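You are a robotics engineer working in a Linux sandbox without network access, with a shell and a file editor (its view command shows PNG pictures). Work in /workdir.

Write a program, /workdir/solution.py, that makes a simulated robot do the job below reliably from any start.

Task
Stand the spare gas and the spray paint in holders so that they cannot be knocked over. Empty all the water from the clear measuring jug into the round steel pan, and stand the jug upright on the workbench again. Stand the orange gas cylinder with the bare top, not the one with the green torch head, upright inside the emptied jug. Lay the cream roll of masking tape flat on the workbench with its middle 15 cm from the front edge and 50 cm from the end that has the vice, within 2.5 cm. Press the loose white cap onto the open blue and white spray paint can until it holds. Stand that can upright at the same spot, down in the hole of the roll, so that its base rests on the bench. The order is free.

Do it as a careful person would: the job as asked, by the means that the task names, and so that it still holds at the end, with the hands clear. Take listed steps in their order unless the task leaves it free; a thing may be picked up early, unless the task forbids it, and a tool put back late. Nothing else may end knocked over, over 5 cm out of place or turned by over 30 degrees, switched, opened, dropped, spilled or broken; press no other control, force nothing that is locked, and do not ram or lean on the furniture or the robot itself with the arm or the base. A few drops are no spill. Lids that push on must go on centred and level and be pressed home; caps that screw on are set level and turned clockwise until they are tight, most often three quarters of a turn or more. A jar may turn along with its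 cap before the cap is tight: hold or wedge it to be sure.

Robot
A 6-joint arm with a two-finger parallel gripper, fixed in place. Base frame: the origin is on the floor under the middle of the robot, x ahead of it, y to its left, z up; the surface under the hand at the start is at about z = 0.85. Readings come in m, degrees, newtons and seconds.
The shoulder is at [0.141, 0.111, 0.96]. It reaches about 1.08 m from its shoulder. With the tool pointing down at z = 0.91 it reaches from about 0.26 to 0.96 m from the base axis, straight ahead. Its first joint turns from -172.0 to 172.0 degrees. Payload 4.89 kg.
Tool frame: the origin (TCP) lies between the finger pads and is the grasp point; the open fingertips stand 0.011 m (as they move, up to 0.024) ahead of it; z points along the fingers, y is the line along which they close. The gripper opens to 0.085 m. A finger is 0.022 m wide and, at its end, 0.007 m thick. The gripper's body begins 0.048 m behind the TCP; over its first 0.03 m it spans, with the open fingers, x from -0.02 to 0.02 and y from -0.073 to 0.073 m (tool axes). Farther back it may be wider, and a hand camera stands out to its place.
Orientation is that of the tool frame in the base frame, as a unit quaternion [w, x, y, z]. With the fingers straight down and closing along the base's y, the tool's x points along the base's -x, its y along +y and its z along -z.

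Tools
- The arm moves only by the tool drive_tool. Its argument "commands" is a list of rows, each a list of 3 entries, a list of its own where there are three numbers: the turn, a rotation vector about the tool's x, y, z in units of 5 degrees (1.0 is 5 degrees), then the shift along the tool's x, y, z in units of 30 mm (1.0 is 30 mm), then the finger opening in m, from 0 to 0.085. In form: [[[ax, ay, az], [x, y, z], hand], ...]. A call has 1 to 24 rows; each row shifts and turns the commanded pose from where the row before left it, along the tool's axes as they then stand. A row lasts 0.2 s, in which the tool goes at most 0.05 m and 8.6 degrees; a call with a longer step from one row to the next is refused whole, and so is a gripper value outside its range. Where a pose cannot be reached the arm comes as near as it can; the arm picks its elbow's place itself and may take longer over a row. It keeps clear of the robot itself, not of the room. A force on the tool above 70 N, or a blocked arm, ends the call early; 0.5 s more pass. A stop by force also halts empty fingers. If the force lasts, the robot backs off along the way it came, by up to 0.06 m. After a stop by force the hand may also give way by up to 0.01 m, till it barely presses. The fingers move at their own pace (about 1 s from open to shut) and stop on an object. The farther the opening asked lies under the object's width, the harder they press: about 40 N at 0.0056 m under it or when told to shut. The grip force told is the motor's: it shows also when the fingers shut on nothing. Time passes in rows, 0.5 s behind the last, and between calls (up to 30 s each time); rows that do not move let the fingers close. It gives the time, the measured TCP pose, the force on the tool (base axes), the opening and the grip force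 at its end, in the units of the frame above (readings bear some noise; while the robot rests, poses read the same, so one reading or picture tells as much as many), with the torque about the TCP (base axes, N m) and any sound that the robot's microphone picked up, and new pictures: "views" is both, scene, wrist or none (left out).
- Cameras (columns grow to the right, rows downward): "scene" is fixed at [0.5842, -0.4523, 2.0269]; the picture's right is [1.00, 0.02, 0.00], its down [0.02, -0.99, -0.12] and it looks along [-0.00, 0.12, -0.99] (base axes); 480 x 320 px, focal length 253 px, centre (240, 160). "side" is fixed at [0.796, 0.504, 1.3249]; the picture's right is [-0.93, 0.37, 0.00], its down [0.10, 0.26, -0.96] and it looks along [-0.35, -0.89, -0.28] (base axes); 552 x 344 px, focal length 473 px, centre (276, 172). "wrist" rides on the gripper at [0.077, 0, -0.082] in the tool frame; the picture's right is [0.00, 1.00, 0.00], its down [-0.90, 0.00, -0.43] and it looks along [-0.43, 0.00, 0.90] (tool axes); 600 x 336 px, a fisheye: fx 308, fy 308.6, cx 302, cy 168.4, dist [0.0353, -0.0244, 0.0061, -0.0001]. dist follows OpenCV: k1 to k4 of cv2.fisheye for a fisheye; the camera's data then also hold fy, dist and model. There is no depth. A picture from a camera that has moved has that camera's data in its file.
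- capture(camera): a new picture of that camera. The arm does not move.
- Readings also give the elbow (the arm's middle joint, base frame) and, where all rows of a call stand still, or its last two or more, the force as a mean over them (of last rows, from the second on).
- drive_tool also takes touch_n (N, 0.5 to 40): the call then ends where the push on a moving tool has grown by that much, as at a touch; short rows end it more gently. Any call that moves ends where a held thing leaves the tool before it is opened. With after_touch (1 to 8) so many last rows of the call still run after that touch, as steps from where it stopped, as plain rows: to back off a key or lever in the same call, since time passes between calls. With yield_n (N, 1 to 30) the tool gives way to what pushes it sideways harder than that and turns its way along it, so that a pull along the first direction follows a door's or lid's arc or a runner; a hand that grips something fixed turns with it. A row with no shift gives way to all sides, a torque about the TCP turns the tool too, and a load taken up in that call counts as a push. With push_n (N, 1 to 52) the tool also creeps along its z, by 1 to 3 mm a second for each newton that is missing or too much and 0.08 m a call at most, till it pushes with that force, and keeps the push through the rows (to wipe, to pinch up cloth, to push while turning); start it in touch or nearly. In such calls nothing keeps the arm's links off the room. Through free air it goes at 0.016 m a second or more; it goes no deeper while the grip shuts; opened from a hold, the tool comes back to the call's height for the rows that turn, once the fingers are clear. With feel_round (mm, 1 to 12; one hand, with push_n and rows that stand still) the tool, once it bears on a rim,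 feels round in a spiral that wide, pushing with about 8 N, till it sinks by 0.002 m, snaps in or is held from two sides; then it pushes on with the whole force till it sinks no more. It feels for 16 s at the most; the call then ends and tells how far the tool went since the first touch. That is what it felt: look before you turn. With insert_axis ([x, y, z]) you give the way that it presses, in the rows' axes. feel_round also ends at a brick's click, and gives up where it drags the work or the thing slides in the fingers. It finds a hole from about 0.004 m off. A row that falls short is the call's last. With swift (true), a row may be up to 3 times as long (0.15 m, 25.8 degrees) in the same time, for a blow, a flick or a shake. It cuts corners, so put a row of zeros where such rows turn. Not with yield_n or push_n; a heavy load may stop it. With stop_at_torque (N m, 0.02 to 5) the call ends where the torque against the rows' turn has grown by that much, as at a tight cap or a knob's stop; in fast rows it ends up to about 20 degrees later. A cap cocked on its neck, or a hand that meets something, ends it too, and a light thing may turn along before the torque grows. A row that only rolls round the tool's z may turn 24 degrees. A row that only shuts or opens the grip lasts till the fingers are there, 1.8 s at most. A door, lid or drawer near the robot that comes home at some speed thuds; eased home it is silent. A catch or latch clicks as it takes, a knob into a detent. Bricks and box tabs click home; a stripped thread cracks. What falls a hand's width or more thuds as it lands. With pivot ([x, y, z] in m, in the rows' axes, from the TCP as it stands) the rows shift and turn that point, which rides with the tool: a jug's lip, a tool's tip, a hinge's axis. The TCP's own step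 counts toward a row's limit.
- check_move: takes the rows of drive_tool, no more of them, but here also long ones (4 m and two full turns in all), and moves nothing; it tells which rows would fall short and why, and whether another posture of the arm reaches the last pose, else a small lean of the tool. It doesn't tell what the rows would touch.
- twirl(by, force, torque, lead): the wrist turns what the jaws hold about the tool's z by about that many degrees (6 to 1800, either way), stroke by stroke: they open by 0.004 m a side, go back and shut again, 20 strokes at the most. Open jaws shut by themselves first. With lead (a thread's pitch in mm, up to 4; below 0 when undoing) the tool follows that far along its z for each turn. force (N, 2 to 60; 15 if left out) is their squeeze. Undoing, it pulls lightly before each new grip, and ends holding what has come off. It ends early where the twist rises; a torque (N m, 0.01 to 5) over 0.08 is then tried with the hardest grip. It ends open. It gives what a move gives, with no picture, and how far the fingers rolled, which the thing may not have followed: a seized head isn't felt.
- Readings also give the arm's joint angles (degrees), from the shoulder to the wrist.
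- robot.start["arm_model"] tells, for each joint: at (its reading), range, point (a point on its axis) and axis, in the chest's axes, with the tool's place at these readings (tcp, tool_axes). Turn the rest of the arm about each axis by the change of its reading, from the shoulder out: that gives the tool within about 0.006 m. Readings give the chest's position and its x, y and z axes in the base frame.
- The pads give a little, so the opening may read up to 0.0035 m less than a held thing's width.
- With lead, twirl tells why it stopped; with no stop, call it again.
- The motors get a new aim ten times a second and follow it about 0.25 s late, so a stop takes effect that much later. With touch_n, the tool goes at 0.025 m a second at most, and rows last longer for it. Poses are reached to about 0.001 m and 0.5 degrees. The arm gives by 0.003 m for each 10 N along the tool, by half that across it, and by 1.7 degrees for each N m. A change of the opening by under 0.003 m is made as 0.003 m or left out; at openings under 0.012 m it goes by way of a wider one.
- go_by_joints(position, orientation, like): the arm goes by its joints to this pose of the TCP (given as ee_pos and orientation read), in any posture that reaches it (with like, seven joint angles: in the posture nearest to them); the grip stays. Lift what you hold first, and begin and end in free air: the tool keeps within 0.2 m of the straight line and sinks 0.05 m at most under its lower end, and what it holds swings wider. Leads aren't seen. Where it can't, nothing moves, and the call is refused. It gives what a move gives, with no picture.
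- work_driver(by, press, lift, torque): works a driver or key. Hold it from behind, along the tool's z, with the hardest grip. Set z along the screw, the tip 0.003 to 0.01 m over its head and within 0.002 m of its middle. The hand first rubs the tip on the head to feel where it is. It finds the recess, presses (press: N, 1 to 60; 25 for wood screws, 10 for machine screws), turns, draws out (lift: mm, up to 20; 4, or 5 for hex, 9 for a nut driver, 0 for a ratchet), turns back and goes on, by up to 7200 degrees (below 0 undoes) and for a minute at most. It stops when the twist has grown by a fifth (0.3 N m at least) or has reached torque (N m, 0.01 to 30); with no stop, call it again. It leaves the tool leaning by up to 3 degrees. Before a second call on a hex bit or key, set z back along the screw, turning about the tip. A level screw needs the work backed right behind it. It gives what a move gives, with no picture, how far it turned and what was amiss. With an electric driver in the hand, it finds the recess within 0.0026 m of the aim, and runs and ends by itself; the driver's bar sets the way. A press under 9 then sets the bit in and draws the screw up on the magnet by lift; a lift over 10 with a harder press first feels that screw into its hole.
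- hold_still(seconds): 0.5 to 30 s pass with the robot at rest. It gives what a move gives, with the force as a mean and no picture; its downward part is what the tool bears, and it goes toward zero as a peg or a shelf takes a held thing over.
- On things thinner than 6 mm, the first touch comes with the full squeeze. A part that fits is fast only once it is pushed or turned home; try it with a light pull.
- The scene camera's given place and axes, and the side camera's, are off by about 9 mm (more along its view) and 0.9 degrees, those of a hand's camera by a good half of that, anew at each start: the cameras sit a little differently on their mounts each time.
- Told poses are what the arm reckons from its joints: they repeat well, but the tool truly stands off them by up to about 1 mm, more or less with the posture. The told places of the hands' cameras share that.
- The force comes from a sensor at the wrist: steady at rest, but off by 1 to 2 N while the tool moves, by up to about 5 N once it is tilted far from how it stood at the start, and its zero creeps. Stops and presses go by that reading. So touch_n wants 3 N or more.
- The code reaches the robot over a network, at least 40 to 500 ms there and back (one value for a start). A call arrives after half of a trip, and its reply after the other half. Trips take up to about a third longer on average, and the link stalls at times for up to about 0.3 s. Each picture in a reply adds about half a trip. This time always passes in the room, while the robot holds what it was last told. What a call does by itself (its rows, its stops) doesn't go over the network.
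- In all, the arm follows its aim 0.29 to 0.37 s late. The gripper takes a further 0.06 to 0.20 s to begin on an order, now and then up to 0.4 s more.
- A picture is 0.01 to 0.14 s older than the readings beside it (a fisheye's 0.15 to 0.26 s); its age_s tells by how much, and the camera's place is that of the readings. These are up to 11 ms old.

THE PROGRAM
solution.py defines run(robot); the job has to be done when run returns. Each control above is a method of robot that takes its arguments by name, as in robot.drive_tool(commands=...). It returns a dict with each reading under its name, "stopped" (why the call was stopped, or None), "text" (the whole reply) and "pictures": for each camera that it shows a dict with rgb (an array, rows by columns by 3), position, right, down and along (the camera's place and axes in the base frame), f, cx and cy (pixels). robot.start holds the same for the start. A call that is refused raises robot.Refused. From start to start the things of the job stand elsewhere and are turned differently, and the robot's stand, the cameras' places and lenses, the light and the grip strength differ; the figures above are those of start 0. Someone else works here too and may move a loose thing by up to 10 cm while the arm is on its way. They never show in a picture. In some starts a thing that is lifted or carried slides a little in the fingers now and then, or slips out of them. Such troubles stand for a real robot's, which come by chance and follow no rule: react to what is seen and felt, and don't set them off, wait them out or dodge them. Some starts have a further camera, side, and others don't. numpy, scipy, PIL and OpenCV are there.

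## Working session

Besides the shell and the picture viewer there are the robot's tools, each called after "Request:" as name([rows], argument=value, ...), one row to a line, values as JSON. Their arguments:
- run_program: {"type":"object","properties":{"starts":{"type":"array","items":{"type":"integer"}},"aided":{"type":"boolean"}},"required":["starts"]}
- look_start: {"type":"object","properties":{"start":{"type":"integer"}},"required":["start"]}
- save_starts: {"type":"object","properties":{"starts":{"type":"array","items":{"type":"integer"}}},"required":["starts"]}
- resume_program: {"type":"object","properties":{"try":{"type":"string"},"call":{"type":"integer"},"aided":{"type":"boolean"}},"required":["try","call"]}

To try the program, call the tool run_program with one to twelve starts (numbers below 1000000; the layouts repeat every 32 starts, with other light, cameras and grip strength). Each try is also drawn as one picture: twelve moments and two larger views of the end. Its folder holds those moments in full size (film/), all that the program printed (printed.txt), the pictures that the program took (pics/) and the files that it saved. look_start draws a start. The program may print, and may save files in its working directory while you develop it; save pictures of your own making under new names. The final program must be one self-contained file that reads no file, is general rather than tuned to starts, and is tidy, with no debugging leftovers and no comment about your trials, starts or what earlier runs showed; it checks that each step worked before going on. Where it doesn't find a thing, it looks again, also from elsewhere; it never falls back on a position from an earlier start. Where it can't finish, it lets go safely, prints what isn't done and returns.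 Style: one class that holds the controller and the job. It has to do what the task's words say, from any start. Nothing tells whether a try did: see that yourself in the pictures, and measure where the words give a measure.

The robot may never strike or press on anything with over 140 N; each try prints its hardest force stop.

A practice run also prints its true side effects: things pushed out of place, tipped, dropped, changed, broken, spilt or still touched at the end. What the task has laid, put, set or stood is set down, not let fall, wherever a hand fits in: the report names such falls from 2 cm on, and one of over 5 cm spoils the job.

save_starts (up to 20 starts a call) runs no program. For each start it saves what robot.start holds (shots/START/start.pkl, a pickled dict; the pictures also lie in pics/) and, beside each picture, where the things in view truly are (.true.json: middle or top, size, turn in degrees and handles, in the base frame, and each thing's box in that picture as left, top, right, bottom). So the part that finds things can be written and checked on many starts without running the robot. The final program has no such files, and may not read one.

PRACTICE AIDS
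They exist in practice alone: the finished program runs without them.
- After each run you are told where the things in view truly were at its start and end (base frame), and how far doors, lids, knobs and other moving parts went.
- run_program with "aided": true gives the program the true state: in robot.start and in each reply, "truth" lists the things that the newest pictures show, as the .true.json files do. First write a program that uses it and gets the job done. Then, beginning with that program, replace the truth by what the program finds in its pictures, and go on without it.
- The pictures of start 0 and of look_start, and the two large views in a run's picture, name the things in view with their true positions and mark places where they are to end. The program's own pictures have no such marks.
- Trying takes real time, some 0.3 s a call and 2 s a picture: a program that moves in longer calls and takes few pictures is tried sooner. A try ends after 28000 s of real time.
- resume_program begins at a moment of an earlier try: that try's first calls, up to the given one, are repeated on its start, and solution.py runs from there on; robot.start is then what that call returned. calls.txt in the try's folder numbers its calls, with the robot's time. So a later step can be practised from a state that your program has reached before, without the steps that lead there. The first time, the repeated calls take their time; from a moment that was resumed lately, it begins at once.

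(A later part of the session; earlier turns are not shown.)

```bash
cd /workdir && cat dev/build.sh && dev/build.sh final && cmp solution.py bak/final_021.py && echo SAME && wc -l solution.py
```

```text
#!/bin/sh
# build.sh dev | final
cd /workdir/dev
cat p0_head.py p1_ctrl.py p2_arm.py p3_plan.py p4_eyes.py p5_find.py p6_job.py > ../solution.py
[ "$1" = dev ] && cat p9_dev.py >> ../solution.py
python3 -c "import ast;ast.parse(open('/workdir/solution.py').read())"; wc -l ../solution.py
1424 ../solution.py
SAME
1424 solution.py
```

```bash
cd /workdir && sed -n 1,420p solution.py
```

```text
"""Workbench job: empty the jug and stand the gas cylinder in it; lay the tape, stand the capped can in it.

Lengths are in metres and angles in degrees. Poses are 4 x 4 matrices in the base frame. Heights of
things are counted from the bench top.
"""
import collections
import itertools
import math
from types import SimpleNamespace

import cv2
import numpy as np
from scipy.optimize import least_squares
from scipy.spatial.transform import Rotation

BENCH_Z = 0.85
BENCH_LENGTH, BENCH_DEPTH = 1.8, 0.8
SPOT = (0.50, 0.15)             # the roll's place: from the vice end, from the front edge
OPEN = 0.085
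UP = np.array([0.0, 0.0, 1.0])
CAMERA, CAMERA_SLANT = np.array([0.077, 0.0, -0.082]), 25.6     # the hand's camera in the tool frame

# Outer radius and height of each thing.
SIZE = {"gas": (0.0365, 0.276), "can": (0.033, 0.179), "cap": (0.033, 0.051),
        "tape": (0.056, 0.025), "pan": (0.116, 0.100), "jug": (0.059, 0.145)}
HANDLE = 0.095                  # from the jug's axis to its handle bar; the jug's x points to the spout
LIP = np.array([0.071, 0.0, 0.145])
CAP_SEAT = 0.1475               # height of the cap's lower edge when it is home
CLUTTER_HEIGHT = 0.125
JUG_WEIGHT, CAN_WEIGHT = 1.5, 4.5       # newtons
ON_SPOT, IN_JUG = 0.012, 0.025  # how far the roll may be from its place, the cylinder from the jug's axis
TRIES, SEARCHES = 5, 6          # for each part of the job; of the whole bench for a lost thing

# How things look. PATCHES, for each tilt at which a thing may rest: rings of radius and height that
# show a colour (weight > 0) or don't. PROFILE: radius and height along the outline. RIMS: circles
# that show as edges from above.
GREY, PALE, ORANGE, GREEN, BLUE, WOOD = range(6)
PATCHES = {
    ("gas", 0): [(0.022, 0.222, ORANGE, 0.6), (0.022, 0.19, ORANGE, 0.4), (0.05, 0.24, ORANGE, -0.4),
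                 (0.01, 0.3, GREEN, -2.0)],
    ("gas", 90): [(0.015, 0.225, ORANGE, 0.5), (0.015, 0.195, ORANGE, 0.3), (0.015, 0.018, ORANGE, 0.3),
                  (0.015, 0.11, WOOD, -0.5), (0.004, 0.27, ORANGE, -0.3), (0.015, -0.025, ORANGE, -0.3),
                  (0.01, 0.3, GREEN, -2.0)],
    ("can", 0): [(0.004, 0.179, PALE, 0.5), (0.013, 0.165, GREY, 0.3), (0.026, 0.15, GREY, 0.3),
                 (0.026, 0.15, PALE, -0.4), (0.043, 0.15, GREY, -0.4)],
    ("can", 90): [(0.015, 0.01, BLUE, 0.6), (0.015, 0.07, GREY, 0.2), (0.015, 0.125, PALE, 0.3),
                  (0.015, -0.025, BLUE, -0.4), (0.015, 0.2, GREY, -0.3)],
    ("cap", 0): [(0.012, 0.051, PALE, 0.3), (0.026, 0.051, PALE, 0.4), (0.02, 0.051, GREY, 0.3),
                 (0.045, 0.045, PALE, -0.9)],
    ("cap", 90): [(0.015, 0.04, PALE, 0.4), (0.015, 0.015, PALE, 0.3), (0.02, 0.026, GREY, 0.3),
                  (0.02, 0.07, PALE, -0.4), (0.02, -0.02, PALE, -0.4)],
    ("cap", 180): [(0.02, 0.0, GREY, 0.9), (0.02, 0.0, PALE, -0.6), (0.045, 0.01, GREY, -0.7)],
    ("tape", 0): [(0.047, 0.025, PALE, 1.0), (0.027, 0.025, PALE, -0.5), (0.068, 0.02, PALE, -0.5)],
    ("pan", 0): [(0.04, 0.1, GREY, 0.3), (0.08, 0.1, GREY, 0.3), (0.106, 0.1, GREY, 0.4), (0.128, 0.1, GREY, -0.7)],
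    ("jug", 0): [(0.02, 0.02, GREY, 0.4), (0.04, 0.02, GREY, 0.6), (0.075, 0.02, GREY, -0.8)]}
PROFILE = {"gas": [(0.0365, 0.0), (0.0365, 0.222), (0.0345, 0.234), (0.029, 0.245), (0.02, 0.253), (0.012, 0.257)],
           "can": [(0.033, 0.0), (0.033, 0.145), (0.027, 0.156), (0.016, 0.165)],
           "cap": [(0.033, 0.0), (0.033, 0.047), (0.03, 0.051)]}
RIMS = {"gas": [(0.012, 0.276)], "can": [(0.033, 0.145), (0.016, 0.165)], "cap": [(0.0315, 0.05)],
        "tape": [(0.056, 0.025), (0.038, 0.025)], "pan": [(0.115, 0.1)], "jug": [(0.0485, 0.003)]}

# The least edge score of a find, and which things may stand in or on which.
CLEAR_EDGES = {"pan": 0.5, "gas": 0.6, "tape": 0.7, "cap": 0.8, "jug": 0.33, "can": 0.48}
MAY_TOUCH = {"gas": ("jug",), "jug": ("gas",), "can": ("tape",), "tape": ("can", "cap"), "cap": ("can", "tape"),
             "pan": ()}

# Where a fallen thing is gripped, as it would stand: the height, and leans of the tool.
RAISING = {"gas": (0.21, (52.0, 62.0, 74.0)), "can": (0.13, (35.0, 45.0, 58.0, 72.0)),
           "cap": (0.026, (35.0, 45.0, 58.0))}

# Views over the bench: along the front edge from the robot, inward, distance, slant, turn.
ROUND = [(-0.48, 0.24, 0.52, 10, 0), (-0.25, 0.44, 0.55, 20, -50), (0.0, 0.17, 0.5, 5, 0),
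         (0.05, 0.5, 0.55, 22, 0), (0.3, 0.44, 0.55, 20, 50), (0.45, 0.17, 0.5, 5, 0)]


def turn(axis, degrees):
    """Rotation matrices about a base axis, for one angle or an array of them."""
    angle = np.radians(np.asarray(degrees, float))
    vectors = angle.reshape(-1, 1) * np.eye(3)["xyz".index(axis)]
    return Rotation.from_rotvec(vectors).as_matrix().reshape(angle.shape + (3, 3))


def pose(position, rotation=np.eye(3)):
    position, rotation = np.asarray(position, float), np.asarray(rotation, float)
    out = np.zeros(np.broadcast_shapes(position.shape[:-1], rotation.shape[:-2]) + (4, 4))
    out[..., :3, :3], out[..., :3, 3], out[..., 3, 3] = rotation, position, 1.0
    return out


def shifted(poses, offset):
    return pose(poses[..., :3, 3] + offset, poses[..., :3, :3])


def upright(frame, height=0.0):
    """The frame of a thing that stands plumb under this one, at a height above the bench."""
    return pose([frame[0, 3], frame[1, 3], BENCH_Z + height], turn("z", bearing(frame[:3, 0])))


def tilt(frame):
    """0 for a thing that stands, 90 for one that lies, 180 for one that is upside down."""
    return 90 * round(1.0 - frame[2, 2])


def middle(name, frame):
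    return frame[..., :3, 3] + SIZE[name][1] / 2 * frame[..., :3, 2]


def resting(name, points, angle):
    """The frames of a thing that rests at a tilt with its middle over one of the points (n, 3)."""
    radius, height = SIZE[name]
    turns = turn("z", np.arange(0.0, 360.0, 15.0) if angle == 90 else [0.0]) @ turn("y", angle)
    middles = points[:, None] + (radius if angle == 90 else height / 2) * UP
    return pose(middles - height / 2 * turns[:, :, 2], turns).reshape(-1, 4, 4)


def backed(poses, distance):
    """Tool poses drawn back along the fingers."""
    return shifted(poses, -distance * poses[..., :3, 2])


def aim(azimuth, lean=0.0):
    """Tool orientation that leans from straight down toward an azimuth, the camera on the near side."""
    return turn("z", azimuth) @ turn("y", -np.asarray(lean, float)) @ np.diag([-1.0, 1.0, -1.0])


def heading(degrees):
    angle = np.radians(degrees)
    return np.stack([np.cos(angle), np.sin(angle), np.zeros_like(angle)], -1)


def bearing(vector):
    vector = np.asarray(vector)
    return np.degrees(np.arctan2(vector[..., 1], vector[..., 0]))


def wrap(degrees):
    return (degrees + 180.0) % 360.0 - 180.0


def norm(vectors):
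    return np.linalg.norm(vectors, axis=-1)


def dot(a, b):
    return np.sum(a * b, axis=-1)


def apply(poses, points):
    """Points (n, 3) carried by poses (..., 4, 4), as (..., n, 3)."""
    return np.asarray(points) @ np.swapaxes(poses[..., :3, :3], -1, -2) + poses[..., None, :3, 3]


def circle(radius, height, count):
    return radius * heading(np.arange(count) * 360.0 / count) + height * UP


def between(a, b, shares):
    """Poses on the straight way from a to b."""
    shares = np.asarray(shares, float)[:, None]
    twist = Rotation.from_matrix(a[:3, :3].T @ b[:3, :3]).as_rotvec()
    return pose(a[:3, 3] + shares * (b[:3, 3] - a[:3, 3]), a[:3, :3] @ Rotation.from_rotvec(shares * twist).as_matrix())


def gaps(poses):
    """Distances and angles from each pose of a path to the next."""
    relative = np.swapaxes(poses[:-1, :3, :3], 1, 2) @ poses[1:, :3, :3]
    return norm(np.diff(poses[:, :3, 3], axis=0)), np.degrees(Rotation.from_matrix(relative).magnitude())


def resample(poses, step, degrees, ease=0):
    """A path cut into steps of at most this length and angle, gathering speed over `ease` steps."""
    distance, angle = gaps(poses)
    run = np.r_[0.0, np.cumsum(np.maximum(np.maximum(distance / step, angle / degrees), 1e-9))]
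    for count in itertools.count(max(1, math.ceil(run[-1]))):
        index = np.arange(count)
        speed = np.minimum(1.0, (np.minimum(index, index[::-1]) + 1.0) / (ease + 1.0))
        if speed.sum() >= run[-1]:
            break
    place = np.interp(np.cumsum(speed) * run[-1] / speed.sum(), run, np.arange(len(run)))
    first = np.minimum(place.astype(int), len(run) - 2)
    share = (place - first)[:, None]
    a, b = poses[first], poses[first + 1]
    twist = Rotation.from_matrix(np.swapaxes(a[:, :3, :3], 1, 2) @ b[:, :3, :3]).as_rotvec()
    return pose(a[:, :3, 3] + share * (b[:, :3, 3] - a[:, :3, 3]),
                a[:, :3, :3] @ Rotation.from_rotvec(share * twist).as_matrix())


def ramp(value, zero, one):
    return np.clip((value - zero) / (one - zero), 0.0, 1.0)


def choices(*values):
    """Every combination of the values, as one array for each of the lists."""
    return [array.ravel() for array in np.meshgrid(*values)]


def grid(xs, ys):
    """Points of the plane z = 0, as (len(xs), len(ys), 3)."""
    return np.stack(np.meshgrid(xs, ys, [0.0], indexing="ij"), -1)[:, :, 0]


def square(reach, step):
    """Level offsets (n, 3) that fill a square about the origin."""
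    line = step * np.arange(-round(reach / step), round(reach / step) + 1)
    return grid(line, line).reshape(-1, 3)


def project(view, points):
    """Where points (..., 3) appear in a view, in pixels."""
    local = (points - view.place[:3, 3]) @ view.place[:3, :3]
    radius = np.hypot(local[..., 0], local[..., 1]) + 1e-9
    angle = np.minimum(np.arctan2(radius, local[..., 2]), 1.5)
    spread = np.tan(angle) if view.lens is None else angle * np.polyval(view.lens, angle ** 2)
    return local[..., :2] * (spread / radius)[..., None] * view.focal + view.centre


def sample(image, pixels):
    """An image's values at pixels (..., 2); zero outside of it."""
    flat = pixels.reshape(-1, 2).astype(np.float32)
    rows = np.pad(flat, ((0, -len(flat) % 1024), (0, 0))).reshape(-1, 1024, 2)
    values = cv2.remap(image, rows, None, cv2.INTER_LINEAR).reshape(-1, *image.shape[2:])
    return values[:len(flat)].reshape(pixels.shape[:-1] + image.shape[2:])


def spaced(line, count):
    """Points at even distances along a line of points, and the line's direction at each."""
    run = np.r_[0.0, np.cumsum(norm(np.diff(line, axis=0)))]
    ends = np.stack([np.interp(np.linspace(0.0, run[-1], count + 1), run, column) for column in line.T], -1)
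    return (ends[1:] + ends[:-1]) / 2, np.diff(ends, axis=0)


class Job:
    """The arm's controller, its eyes, and the job."""

    def __init__(self, robot):
        self.robot = robot
        self.state = robot.start
        self.arm = self.read_arm_model()
        self.aimed = self.measured()        # the commanded tool pose
        self.opening = OPEN                 # the commanded finger opening
        self.mount = np.eye(4)              # the hand's camera as it truly sits, in the frame told for it
        self.grains, self.matches = [], []  # marks on the bench in each view, and those seen twice
        self.rounds = 0                     # how often it has looked over the whole bench
        self.searches = collections.Counter()   # ... and how often in vain for each thing
        self.wood = {}                      # the bench's colour in the hand's camera (True) and the fixed one
        self.front = None                   # frame on the front edge next to the robot: y inward
        self.bench = None                   # frame at the front corner by the vice: x along the front, y inward
        self.things = {}                    # name -> frame at the middle of its foot
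        self.clutter = np.zeros((0, 4))     # other bulky things, as posts
        self.litter = np.zeros((0, 3))      # points of the bench that aren't bare
        self.held = None                    # name of the thing in the hand
        self.grip = None                    # the tool's pose in the frame of the held thing
        self.way = None                     # how the last thing was approached
        self.tare = 0.0                     # the load read before it was gripped
        self.missed = []                    # tool poses at which a grip came to nothing
        self.upset = False                  # whether something has gone wrong, so that things may have fallen
        self.emptied = self.capped = False

    # ------------------------------------------------------------------ moving

    def measured(self):
        w, x, y, z = self.state["orientation"]
        return pose(self.state["ee_pos"], Rotation.from_quat([x, y, z, w]).as_matrix())

    def send(self, poses, touch=None):
        """One call of at most 24 rows. True if it ended at a touch; other stops raise."""
        steps = np.linalg.inv(np.concatenate([[self.aimed], poses[:-1]])) @ poses
        turns = Rotation.from_matrix(steps[:, :3, :3]).as_rotvec(degrees=True) / 5.0
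        rows = [[t.tolist(), s.tolist(), float(self.opening)] for t, s in zip(turns, steps[:, :3, 3] / 0.03)]
        self.state = self.robot.drive_tool(commands=rows, **({"touch_n": touch} if touch else {}))
        stopped, short = self.state["stopped"], "out of reach" in self.state["text"]
        self.aimed = self.measured() if stopped or short else poses[-1]
        if stopped and "left the tool" in stopped and self.held:
            name, self.held = self.held, None
            self.things[name] = upright(self.aimed @ np.linalg.inv(self.grip))
            raise RuntimeError(f"the {name} slipped out of the fingers")
        if short or stopped and not (touch and "as much as was asked" in stopped):
            raise RuntimeError(stopped or "the arm fell short of a pose")
        return bool(stopped)

    def follow(self, path, step=0.04, degrees=8.0, ease=2, touch=None, rest=0):
        """Drive along a path from the commanded pose, easing in and out of each call."""
        path = np.concatenate([[self.aimed], path])
        rows = resample(path, step, degrees)
        calls = math.ceil(len(rows) / (22 - ease - rest))
        for index, part in enumerate(np.array_split(rows, calls)):
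            part = resample(np.concatenate([[self.aimed], part]), step * 1.001, degrees * 1.001, ease)
            if index == calls - 1:
                part = np.concatenate([part, np.repeat(part[-1:], rest, axis=0)])
            if self.send(part, touch):
                return True
        return False

    def move(self, target, step=0.02, **options):
        return self.follow(target[None], step, **options)

    def align(self, target):
        """A short, exact move: it starts from the measured pose, so that no drift is carried along."""
        self.aimed = self.measured()
        self.move(target, 0.015, ease=1, rest=2)

    def feel(self, target, force=4.0, expected=0.0):
        """A slow move that ends at a touch. Returns how far short of the target it ended.

        A touch that comes earlier than expected counts only if a second one follows at the same place.
        """
        short = np.inf
        while self.move(target, 0.004, degrees=2.0, ease=0, touch=force):
            before, short = short, norm(self.aimed[:3, 3] - target[:3, 3])
            if short <= expected or before - short < 0.002:
                return short
        return 0.0

    def fingers(self, opening):
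        self.opening = opening
        self.send(self.aimed[None])

    def weigh(self):
        """The downward load on the tool."""
        self.state = self.robot.hold_still(seconds=0.6)
        return -self.state["force"][2]

    def travel(self, target, without=()):
        """Go to a pose over and around all that stands on the bench."""
        load = (self.held, self.grip) if self.held else None
        width = self.state["opening"] if self.held else max(self.opening, self.state["opening"])
        path = self.route(self.aimed, target, width, load, without)
        if path is None:
            raise RuntimeError("no free way for the arm")
        if self.held:
            self.follow(path[1:], 0.012, 4.0, ease=3, rest=2)
        else:
            self.follow(path[1:], 0.045, 7.0, rest=2)

    def rise(self, height):
        """Go straight up, as far as the arm reaches."""
        poses = shifted(self.aimed, np.linspace(0.0, height, 11)[:, None] * UP)
        reachable = np.logical_and.accumulate(self.posture(poses).slack[1:] > -2.0)
        if height > 0.01 and reachable.any():
            self.move(poses[1:][reachable][-1], 0.015 if self.held else 0.03, rest=1)

    # ------------------------------------------------------------------ the arm's geometry

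    def read_arm_model(self):
        """Link lengths and joint ranges from the robot's own description."""
        start = self.robot.start
        model = start["arm_model"]
        point, axis = np.array(model["point"]), np.array(model["axis"])
        across = axis[1]

        def span(a, b):
            return norm(b - a - ((b - a) @ across) * across)

        return SimpleNamespace(
            base=np.array(start["chest position"]) + [point[0, 0], point[0, 1], point[1, 2]],
            upper=span(point[1], point[3]), fore=span(point[3], point[4]),
            side=(point[6] - point[0]) @ across, wrist=abs((point[6] - point[5]) @ axis[5]),
            tool=(np.array(model["tcp"]) - point[5]) @ axis[6],
            limits=np.delete(np.array(model["range"]), 2, axis=0))

    def posture(self, poses):
        """Joint angles and link places for tool poses, elbow up and wrist behind the tool.

        `slack` tells, in degrees, how far the posture is from a joint limit, the robot's stand or a singular pose.
        """
        arm = self.arm
        fingers = poses[..., :3, 2]
        wrist = poses[..., :3, 3] - arm.tool * fingers
        offset = wrist - arm.base
        radius = np.maximum(norm(offset[..., :2]), arm.side + 1e-6)
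        pan = bearing(offset) - np.degrees(np.arcsin(arm.side / radius))
        out, across = heading(pan), heading(pan + 90.0)
        bend = np.degrees(np.arccos(np.clip(dot(fingers, across), -1, 1)))
        link = np.cross(fingers, across)
        link /= norm(link)[..., None] + 1e-9
        ahead, above = dot(offset - arm.wrist * link, out), (offset - arm.wrist * link)[..., 2]
        cosine = (ahead ** 2 + above ** 2 - arm.upper ** 2 - arm.fore ** 2) / (2 * arm.upper * arm.fore)
        elbow = np.arccos(np.clip(cosine, -1, 1))
        shoulder = np.arctan2(ahead, above) - np.arctan2(arm.fore * np.sin(elbow), arm.upper + arm.fore * np.cos(elbow))
        pitch = np.degrees(shoulder + elbow + np.arctan2(link[..., 2], dot(link, out)))
        tool_x = poses[..., :3, 0]
        roll = np.degrees(np.arctan2(dot(np.cross(-link, tool_x), fingers), dot(-link, tool_x)))
        joints = np.stack([pan, np.degrees(shoulder), np.degrees(elbow), pitch, bend, roll], -1)
        slack = np.minimum(joints - arm.limits[:, 0], arm.limits[:, 1] - joints).min(-1) - 4.0
        slack = np.minimum.reduce([slack, joints[..., 2] - 14.0, bend - 15.0, 143.0 - bend,
                                   (106.0 - abs(wrap(pan))) * 3.0, (radius - 0.22) * 300.0])
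        joint = arm.base + arm.upper * (np.sin(shoulder)[..., None] * out + np.cos(shoulder)[..., None] * UP)
        return SimpleNamespace(joints=joints, slack=slack, elbow=joint, wrist=wrist, link=link, across=across)

    def spheres(self, poses, opening):
        """Balls that cover the arm and the hand: their centres, their radii, and the posture's slack."""
        arm, at = self.arm, self.posture(poses)
        knee = at.wrist - arm.wrist * at.link
        fore_end = knee - arm.side * at.across
        shoulder = arm.base + 0.138 * at.across
        balls = [(shoulder + share * (at.elbow - arm.base), 0.068) for share in (0.4, 0.6, 0.8, 1.0)]
        balls += [(at.elbow + share * (fore_end - at.elbow), 0.066 - 0.02 * share) for share in np.linspace(0, 1, 8)]
        balls += [(fore_end - 0.025 * at.across, 0.047), (fore_end + 0.065 * at.across, 0.045), (knee, 0.046),
                  (knee - 0.03 * at.link, 0.05), (knee + 0.05 * at.link, 0.045)]
        half = opening / 2
        hand = [(0, 0, -arm.tool - 0.03, 0.05), (0, 0, -arm.tool + 0.02, 0.048), (0, 0, -0.17, 0.046),
                (0, 0, -0.125, 0.044), (0, 0, -0.085, 0.04), (0.082, 0, -0.094, 0.032), (0.055, 0, -0.125, 0.025)]
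        for side in (-1, 1):
            hand += [(0, side * (half + 0.002), 0.006, 0.013), (0, side * (half + 0.008), -0.015, 0.016),
                     (0, side * (half + 0.017), -0.036, 0.019), (0, side * (0.043 + 0.2 * half), -0.07, 0.022)]
        hand = np.array(hand)
        centres = np.concatenate([np.stack([c for c, _ in balls], -2), apply(poses, hand[:, :3])], -2)
        return centres, np.r_[[r for _, r in balls], hand[:, 3]], at.slack

    def posts(self, without=()):
        """All that stands on the bench as upright cylinders: rows of x, y, radius, top."""
        rows = [self.clutter]
        for name, place in self.things.items():
            if name in without or name == self.held:
                continue
            radius, height = SIZE[name]
            if tilt(place):
                axis = apply(place, np.linspace(0, height * UP, 7))
                rows.append([[x, y, radius, BENCH_Z + 2 * radius] for x, y, _ in axis])
                continue
```

Request:
run_program(starts=[320,321,322,323,324,325,326,327,328,329,330,331], aided=false)

```text
start 320: the program ran to its end; ended at 455 s after 177 calls; force stops 0; side effects: none; picture: runs/023_start320/film.png
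truly, at the start (base frame, m): measuring jug middle [0.594, -0.206, 0.922], turned -104.0 degrees; quench pan middle [0.593, -0.641, 0.9], turned -25.0 degrees; workbench top top [0.813, -0.318, 0.85], turned -135.0 degrees; gas cylinder middle [0.763, -0.076, 0.988], turned 127.0 degrees; masking tape middle [0.273, -0.554, 0.862], turned 50.0 degrees; spray can middle [0.45, -0.496, 0.939], turned -27.0 degrees
truly, at the end (base frame, m): measuring jug middle [0.612, -0.214, 0.922], turned -100.0 degrees; quench pan middle [0.593, -0.641, 0.9], turned -25.0 degrees; workbench top top [0.813, -0.318, 0.85], turned -135.0 degrees; gas cylinder middle [0.617, -0.201, 0.992], turned 124.0 degrees; masking tape middle [0.355, -0.422, 0.862], turned 92.0 degrees; spray can middle [0.353, -0.422, 0.939], turned -26.0 degrees; lid middle [0.353, -0.422, 1.023], turned -116.0 degrees; brazed steel bracket middle [0.831, -0.377, 0.94], turned -135.0 degrees; welding magnet middle [0.851, -0.373, 0.925], turned -135.0 degrees
truly, parts that move: vice jaw slides from 0 (shut) to 80 (open) mm: 0 at the start, 0 to 0 on the way, 0 at the end; vice screw bar turns from 0 (shut) to 200 (open) degrees: 0 at the start, 0 to 0 on the way, 0 at the end
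Trouble: the gas slipped out of the fingers
The job is done.

start 321: the program ran to its end; ended at 488 s after 196 calls; force stops 0; side effects: none; picture: runs/023_start321/film.png
truly, at the start (base frame, m): measuring jug middle [0.508, -0.186, 0.922], turned -115.0 degrees; quench pan middle [0.523, -0.736, 0.9], turned -38.0 degrees; workbench top top [0.813, -0.318, 0.85], turned -135.0 degrees; gas cylinder middle [0.685, -0.215, 0.988], turned -39.0 degrees; masking tape middle [0.356, -0.535, 0.862], turned 48.0 degrees; spray can middle [0.452, -0.377, 0.939], turned -134.0 degrees
truly, at the end (base frame, m): measuring jug middle [0.542, -0.195, 0.922], turned 39.0 degrees; quench pan middle [0.523, -0.736, 0.9], turned -38.0 degrees; workbench top top [0.813, -0.318, 0.85], turned -135.0 degrees; gas cylinder middle [0.532, -0.207, 0.992], turned -99.0 degrees; masking tape middle [0.354, -0.426, 0.862], turned 61.0 degrees; spray can middle [0.353, -0.425, 0.939], turned -134.0 degrees; lid middle [0.353, -0.425, 1.023], turned -144.0 degrees
truly, parts that move: vice jaw slides from 0 (shut) to 80 (open) mm: 0 at the start, 0 to 0 on the way, 0 at the end; vice screw bar turns from 0 (shut) to 200 (open) degrees: 0 at the start, 0 to 0 on the way, 0 at the end
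Trouble: the cap slipped out of the fingers
The job is done.

start 322: the program ran to its end; ended at 523 s after 189 calls; force stops 0; side effects: none; picture: runs/023_start322/film.png
truly, at the start (base frame, m): measuring jug middle [0.736, -0.347, 0.922], turned -132.0 degrees; quench pan middle [0.668, -0.798, 0.9], turned 1.0 degrees; workbench top top [0.849, -0.424, 0.85], turned -135.0 degrees; gas cylinder middle [0.657, -0.179, 0.988], turned 147.0 degrees; masking tape middle [0.34, -0.869, 0.862], turned -44.0 degrees; spray can middle [0.414, -0.363, 0.939], turned -1.0 degrees
truly, at the end (base frame, m): measuring jug middle [0.576, -0.382, 0.922], turned 61.0 degrees; quench pan middle [0.668, -0.798, 0.9], turned 1.0 degrees; workbench top top [0.849, -0.424, 0.85], turned -135.0 degrees; gas cylinder middle [0.569, -0.399, 0.992], turned 133.0 degrees; masking tape middle [0.389, -0.53, 0.862], turned 77.0 degrees; spray can middle [0.388, -0.53, 0.939], turned -1.0 degrees; lid middle [0.388, -0.53, 1.023], turned -119.0 degrees
truly, parts that move: vice jaw slides from 0 (shut) to 80 (open) mm: 0 at the start, 0 to 0 on the way, 0 at the end; vice screw bar turns from 0 (shut) to 200 (open) degrees: 0 at the start, 0 to 0 on the way, 0 at the end
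The job is done.

start 323: the program ran to its end; ended at 441 s after 174 calls; force stops 0; side effects: none; picture: runs/023_start323/film.png
truly, at the start (base frame, m): measuring jug middle [0.624, -0.265, 0.922], turned -56.0 degrees; quench pan middle [0.69, -0.802, 0.9], turned -166.0 degrees; workbench top top [0.884, -0.389, 0.85], turned -135.0 degrees; gas cylinder middle [0.803, -0.1, 0.988], turned -73.0 degrees; masking tape middle [0.291, -0.67, 0.862], turned -37.0 degrees; spray can middle [0.474, -0.321, 0.939], turned -32.0 degrees
truly, at the end (base frame, m): measuring jug middle [0.628, -0.243, 0.922], turned 58.0 degrees; quench pan middle [0.69, -0.802, 0.9], turned -166.0 degrees; workbench top top [0.884, -0.389, 0.85], turned -135.0 degrees; gas cylinder middle [0.622, -0.257, 0.992], turned -75.0 degrees; masking tape middle [0.424, -0.495, 0.862], turned -22.0 degrees; spray can middle [0.427, -0.493, 0.939], turned -65.0 degrees; lid middle [0.427, -0.493, 1.023], turned -119.0 degrees
truly, parts that move: vice jaw slides from 0 (shut) to 80 (open) mm: 0 at the start, 0 to 0 on the way, 0 at the end; vice screw bar turns from 0 (shut) to 200 (open) degrees: 0 at the start, 0 to 0 on the way, 0 at the end
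The job is done.

start 324: the program ran to its end; ended at 400 s after 158 calls; force stops 0; side effects: none; picture: runs/023_start324/film.png
truly, at the start (base frame, m): measuring jug middle [0.602, -0.244, 0.922], turned -164.0 degrees; quench pan middle [0.652, -0.684, 0.9], turned -73.0 degrees; workbench top top [0.849, -0.354, 0.85], turned -135.0 degrees; gas cylinder middle [0.79, -0.062, 0.988], turned 53.0 degrees; masking tape middle [0.305, -0.694, 0.862], turned -64.0 degrees; spray can middle [0.448, -0.325, 0.939], turned -120.0 degrees
truly, at the end (base frame, m): measuring jug middle [0.638, -0.205, 0.922], turned -140.0 degrees; quench pan middle [0.652, -0.684, 0.9], turned -73.0 degrees; workbench top top [0.849, -0.354, 0.85], turned -135.0 degrees; gas cylinder middle [0.654, -0.199, 0.992], turned 54.0 degrees; masking tape middle [0.389, -0.46, 0.862], turned -109.0 degrees; spray can middle [0.389, -0.459, 0.939], turned -120.0 degrees; lid middle [0.389, -0.459, 1.023], turned -119.0 degrees
truly, parts that move: vice jaw slides from 0 (shut) to 80 (open) mm: 0 at the start, 0 to 0 on the way, 0 at the end; vice screw bar turns from 0 (shut) to 200 (open) degrees: 0 at the start, 0 to 0 on the way, 0 at the end
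The job is done.

start 325: the program ran to its end; ended at 450 s after 171 calls; force stops 0; side effects: none; picture: runs/023_start325/film.png
truly, at the start (base frame, m): measuring jug middle [0.555, -0.219, 0.922], turned 9.0 degrees; quench pan middle [0.594, -0.636, 0.9], turned -141.0 degrees; workbench top top [0.813, -0.389, 0.85], turned -135.0 degrees; gas cylinder middle [0.767, -0.25, 0.988], turned -104.0 degrees; masking tape middle [0.427, -0.835, 0.862], turned 116.0 degrees; spray can middle [0.507, -0.466, 0.939], turned -66.0 degrees
truly, at the end (base frame, m): measuring jug middle [0.587, -0.226, 0.922], turned 37.0 degrees; quench pan middle [0.594, -0.636, 0.9], turned -141.0 degrees; workbench top top [0.813, -0.389, 0.85], turned -135.0 degrees; gas cylinder middle [0.575, -0.239, 0.992], turned -90.0 degrees; masking tape middle [0.352, -0.494, 0.862], turned 131.0 degrees; spray can middle [0.352, -0.494, 0.939], turned -83.0 degrees; lid middle [0.352, -0.494, 1.023], turned -119.0 degrees
truly, parts that move: vice jaw slides from 0 (shut) to 80 (open) mm: 0 at the start, 0 to 0 on the way, 0 at the end; vice screw bar turns from 0 (shut) to 200 (open) degrees: 0 at the start, 0 to 0 on the way, 0 at the end
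The job is done.

start 326: the program ran to its end; ended at 559 s after 193 calls; force stops 0; side effects: none; picture: runs/023_start326/film.png
truly, at the start (base frame, m): measuring jug middle [0.58, -0.247, 0.922], turned 159.0 degrees; quench pan middle [0.651, -0.671, 0.9], turned 134.0 degrees; workbench top top [0.849, -0.353, 0.85], turned -135.0 degrees; gas cylinder middle [0.746, -0.03, 0.988], turned 96.0 degrees; masking tape middle [0.268, -0.736, 0.862], turned 49.0 degrees; spray can middle [0.529, -0.512, 0.939], turned 2.0 degrees
truly, at the end (base frame, m): measuring jug middle [0.574, -0.261, 0.922], turned -162.0 degrees; quench pan middle [0.651, -0.671, 0.9], turned 134.0 degrees; workbench top top [0.849, -0.353, 0.85], turned -135.0 degrees; gas cylinder middle [0.59, -0.257, 0.992], turned 87.0 degrees; masking tape middle [0.39, -0.457, 0.862], turned 79.0 degrees; spray can middle [0.39, -0.455, 0.939], turned 2.0 degrees; lid middle [0.39, -0.455, 1.023], turned -119.0 degrees
truly, parts that move: vice jaw slides from 0 (shut) to 80 (open) mm: 0 at the start, 0 to 0 on the way, 0 at the end; vice screw bar turns from 0 (shut) to 200 (open) degrees: 0 at the start, 0 to 0 on the way, 0 at the end
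Trouble: the gas slipped out of the fingers
The job is done.

start 327: the program ran to its end; ended at 450 s after 175 calls; force stops 0; side effects: none; picture: runs/023_start327/film.png
truly, at the start (base frame, m): measuring jug middle [0.486, -0.162, 0.922], turned -152.0 degrees; quench pan middle [0.596, -0.602, 0.9], turned -61.0 degrees; workbench top top [0.813, -0.318, 0.85], turned -135.0 degrees; gas cylinder middle [0.791, -0.092, 0.988], turned 25.0 degrees; masking tape middle [0.343, -0.698, 0.862], turned -68.0 degrees; spray can middle [0.582, -0.285, 0.939], turned 133.0 degrees
truly, at the end (base frame, m): measuring jug middle [0.626, -0.108, 0.922], turned -138.0 degrees; quench pan middle [0.596, -0.602, 0.9], turned -61.0 degrees; workbench top top [0.813, -0.318, 0.85], turned -135.0 degrees; gas cylinder middle [0.64, -0.097, 0.992], turned -35.0 degrees; masking tape middle [0.355, -0.423, 0.862], turned -54.0 degrees; spray can middle [0.357, -0.422, 0.939], turned 118.0 degrees
truly, parts that move: vice jaw slides from 0 (shut) to 80 (open) mm: 0 at the start, 0 to 0 on the way, 0 at the end; vice screw bar turns from 0 (shut) to 200 (open) degrees: 0 at the start, 0 to 0 on the way, 0 at the end
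The job is done.

start 328: the program ran to its end; ended at 520 s after 179 calls; force stops 0; side effects: none; picture: runs/023_start328/film.png
truly, at the start (base frame, m): measuring jug middle [0.586, -0.199, 0.922], turned -29.0 degrees; quench pan middle [0.634, -0.776, 0.9], turned 15.0 degrees; workbench top top [0.778, -0.353, 0.85], turned -135.0 degrees; gas cylinder middle [0.642, 0.016, 0.988], turned 92.0 degrees; masking tape middle [0.347, -0.404, 0.862], turned 72.0 degrees; spray can middle [0.453, -0.508, 0.939], turned 123.0 degrees; vice jaw middle [-0.007, -0.587, 0.92], slid to 0.0 (shut 0.0, open 0.08); lid middle [0.177, -0.488, 0.876], turned -135.0 degrees; vice screw bar middle [-0.06, -0.534, 0.896], turned to 0.0 degrees (shut 0.0, open 200.0)
truly, at the end (base frame, m): measuring jug middle [0.598, -0.232, 0.922], turned -102.0 degrees; quench pan middle [0.634, -0.776, 0.9], turned 15.0 degrees; workbench top top [0.778, -0.353, 0.85], turned -135.0 degrees; gas cylinder middle [0.601, -0.22, 0.992], turned 77.0 degrees; masking tape middle [0.32, -0.458, 0.862], turned 89.0 degrees; spray can middle [0.32, -0.456, 0.939], turned 124.0 degrees; brazed steel bracket middle [0.795, -0.413, 0.94], turned -135.0 degrees; welding magnet middle [0.816, -0.409, 0.925], turned -135.0 degrees; lid middle [0.32, -0.456, 1.023], turned -119.0 degrees
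truly, parts that move: vice jaw slides from 0 (shut) to 80 (open) mm: 0 at the start, 0 to 0 on the way, 0 at the end; vice screw bar turns from 0 (shut) to 200 (open) degrees: 0 at the start, 0 to 0 on the way, 0 at the end
The job is done.

start 329: the program ran to its end; ended at 414 s after 156 calls; force stops 0; side effects: none; picture: runs/023_start329/film.png
truly, at the start (base frame, m): measuring jug middle [0.58, -0.219, 0.922], turned -115.0 degrees; quench pan middle [0.68, -0.73, 0.9], turned 87.0 degrees; workbench top top [0.884, -0.389, 0.85], turned -135.0 degrees; gas cylinder middle [0.833, -0.247, 0.988], turned 68.0 degrees; masking tape middle [0.32, -0.801, 0.862], turned -56.0 degrees; spray can middle [0.651, -0.46, 0.939], turned 140.0 degrees; lid middle [0.283, -0.523, 0.876], turned -135.0 degrees; vice jaw middle [0.099, -0.622, 0.92], slid to 0.0 (shut 0.0, open 0.08); vice screw bar middle [0.046, -0.569, 0.896], turned to 0.0 degrees (shut 0.0, open 200.0)
truly, at the end (base frame, m): measuring jug middle [0.632, -0.239, 0.922], turned -140.0 degrees; quench pan middle [0.68, -0.73, 0.9], turned 87.0 degrees; workbench top top [0.884, -0.389, 0.85], turned -135.0 degrees; gas cylinder middle [0.645, -0.227, 0.992], turned 83.0 degrees; masking tape middle [0.427, -0.495, 0.862], turned -43.0 degrees; spray can middle [0.428, -0.495, 0.939], turned 124.0 degrees; lid middle [0.428, -0.495, 1.023], turned -118.0 degrees
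truly, parts that move: vice jaw slides from 0 (shut) to 80 (open) mm: 0 at the start, 0 to 0 on the way, 0 at the end; vice screw bar turns from 0 (shut) to 200 (open) degrees: 0 at the start, 0 to 0 on the way, 0 at the end
The job is done.

start 330: the program ran to its end; ended at 443 s after 172 calls; force stops 0; side effects: none; picture: runs/023_start330/film.png
truly, at the start (base frame, m): measuring jug middle [0.518, -0.308, 0.922], turned -130.0 degrees; quench pan middle [0.552, -0.58, 0.9], turned -135.0 degrees; workbench top top [0.778, -0.353, 0.85], turned -135.0 degrees; gas cylinder middle [0.699, -0.254, 0.988], turned 72.0 degrees; masking tape middle [0.427, -0.752, 0.862], turned 107.0 degrees; spray can middle [0.395, -0.225, 0.939], turned 37.0 degrees
truly, at the end (base frame, m): measuring jug middle [0.513, -0.318, 0.922], turned -98.0 degrees; quench pan middle [0.552, -0.58, 0.9], turned -135.0 degrees; workbench top top [0.778, -0.353, 0.85], turned -135.0 degrees; gas cylinder middle [0.516, -0.306, 0.992], turned 57.0 degrees; masking tape middle [0.317, -0.458, 0.862], turned 77.0 degrees; spray can middle [0.316, -0.457, 0.939], turned 22.0 degrees; lid middle [0.316, -0.457, 1.023], turned -120.0 degrees; brazed steel bracket middle [0.795, -0.413, 0.94], turned -135.0 degrees
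truly, parts that move: vice jaw slides from 0 (shut) to 80 (open) mm: 0 at the start, 0 to 0 on the way, 0 at the end; vice screw bar turns from 0 (shut) to 200 (open) degrees: 0 at the start, 0 to 0 on the way, 0 at the end
The job is done.

start 331: the program ran to its end; ended at 473 s after 162 calls; force stops 0; side effects: none; picture: runs/023_start331/film.png
truly, at the start (base frame, m): measuring jug middle [0.653, -0.21, 0.922], turned -116.0 degrees; quench pan middle [0.563, -0.721, 0.9], turned -147.0 degrees; workbench top top [0.849, -0.354, 0.85], turned -135.0 degrees; gas cylinder middle [0.696, -0.009, 0.988], turned 23.0 degrees; masking tape middle [0.271, -0.684, 0.862], turned 148.0 degrees; spray can middle [0.49, -0.363, 0.939], turned 128.0 degrees; lid middle [0.247, -0.488, 0.876], turned -135.0 degrees; vice jaw middle [0.063, -0.587, 0.92], slid to 0.0 (shut 0.0, open 0.08); vice screw bar middle [0.01, -0.534, 0.896], turned to 0.0 degrees (shut 0.0, open 200.0)
truly, at the end (base frame, m): measuring jug middle [0.641, -0.209, 0.922], turned -140.0 degrees; quench pan middle [0.563, -0.721, 0.9], turned -147.0 degrees; workbench top top [0.849, -0.354, 0.85], turned -135.0 degrees; gas cylinder middle [0.653, -0.202, 0.992], turned 9.0 degrees; masking tape middle [0.389, -0.459, 0.862], turned -122.0 degrees; spray can middle [0.39, -0.457, 0.939], turned 130.0 degrees; lid middle [0.39, -0.457, 1.023], turned -117.0 degrees
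truly, parts that move: vice jaw slides from 0 (shut) to 80 (open) mm: 0 at the start, 0 to 0 on the way, 0 at the end; vice screw bar turns from 0 (shut) to 200 (open) degrees: 0 at the start, 0 to 0 on the way, 0 at the end
The job is done.
```

```bash
cd /workdir && cat /tmp/ends.py; python3 /tmp/ends.py 023 327 320 326
```

```text
import sys,glob
from PIL import Image
ims=[]
for s in sys.argv[2:]:
    d=glob.glob(f'/workdir/runs/{sys.argv[1]}_start{s}')[0]
    im=Image.open(sorted(glob.glob(d+'/film/*'))[-1]).convert('RGB'); ims.append(im.resize((480,300)))
n=min(3,len(ims)); W=Image.new('RGB',(480*n,300*((len(ims)+n-1)//n)))
for i,im in enumerate(ims): W.paste(im,(480*(i%n),300*(i//n)))
W.save('/workdir/v/m0.png')
```

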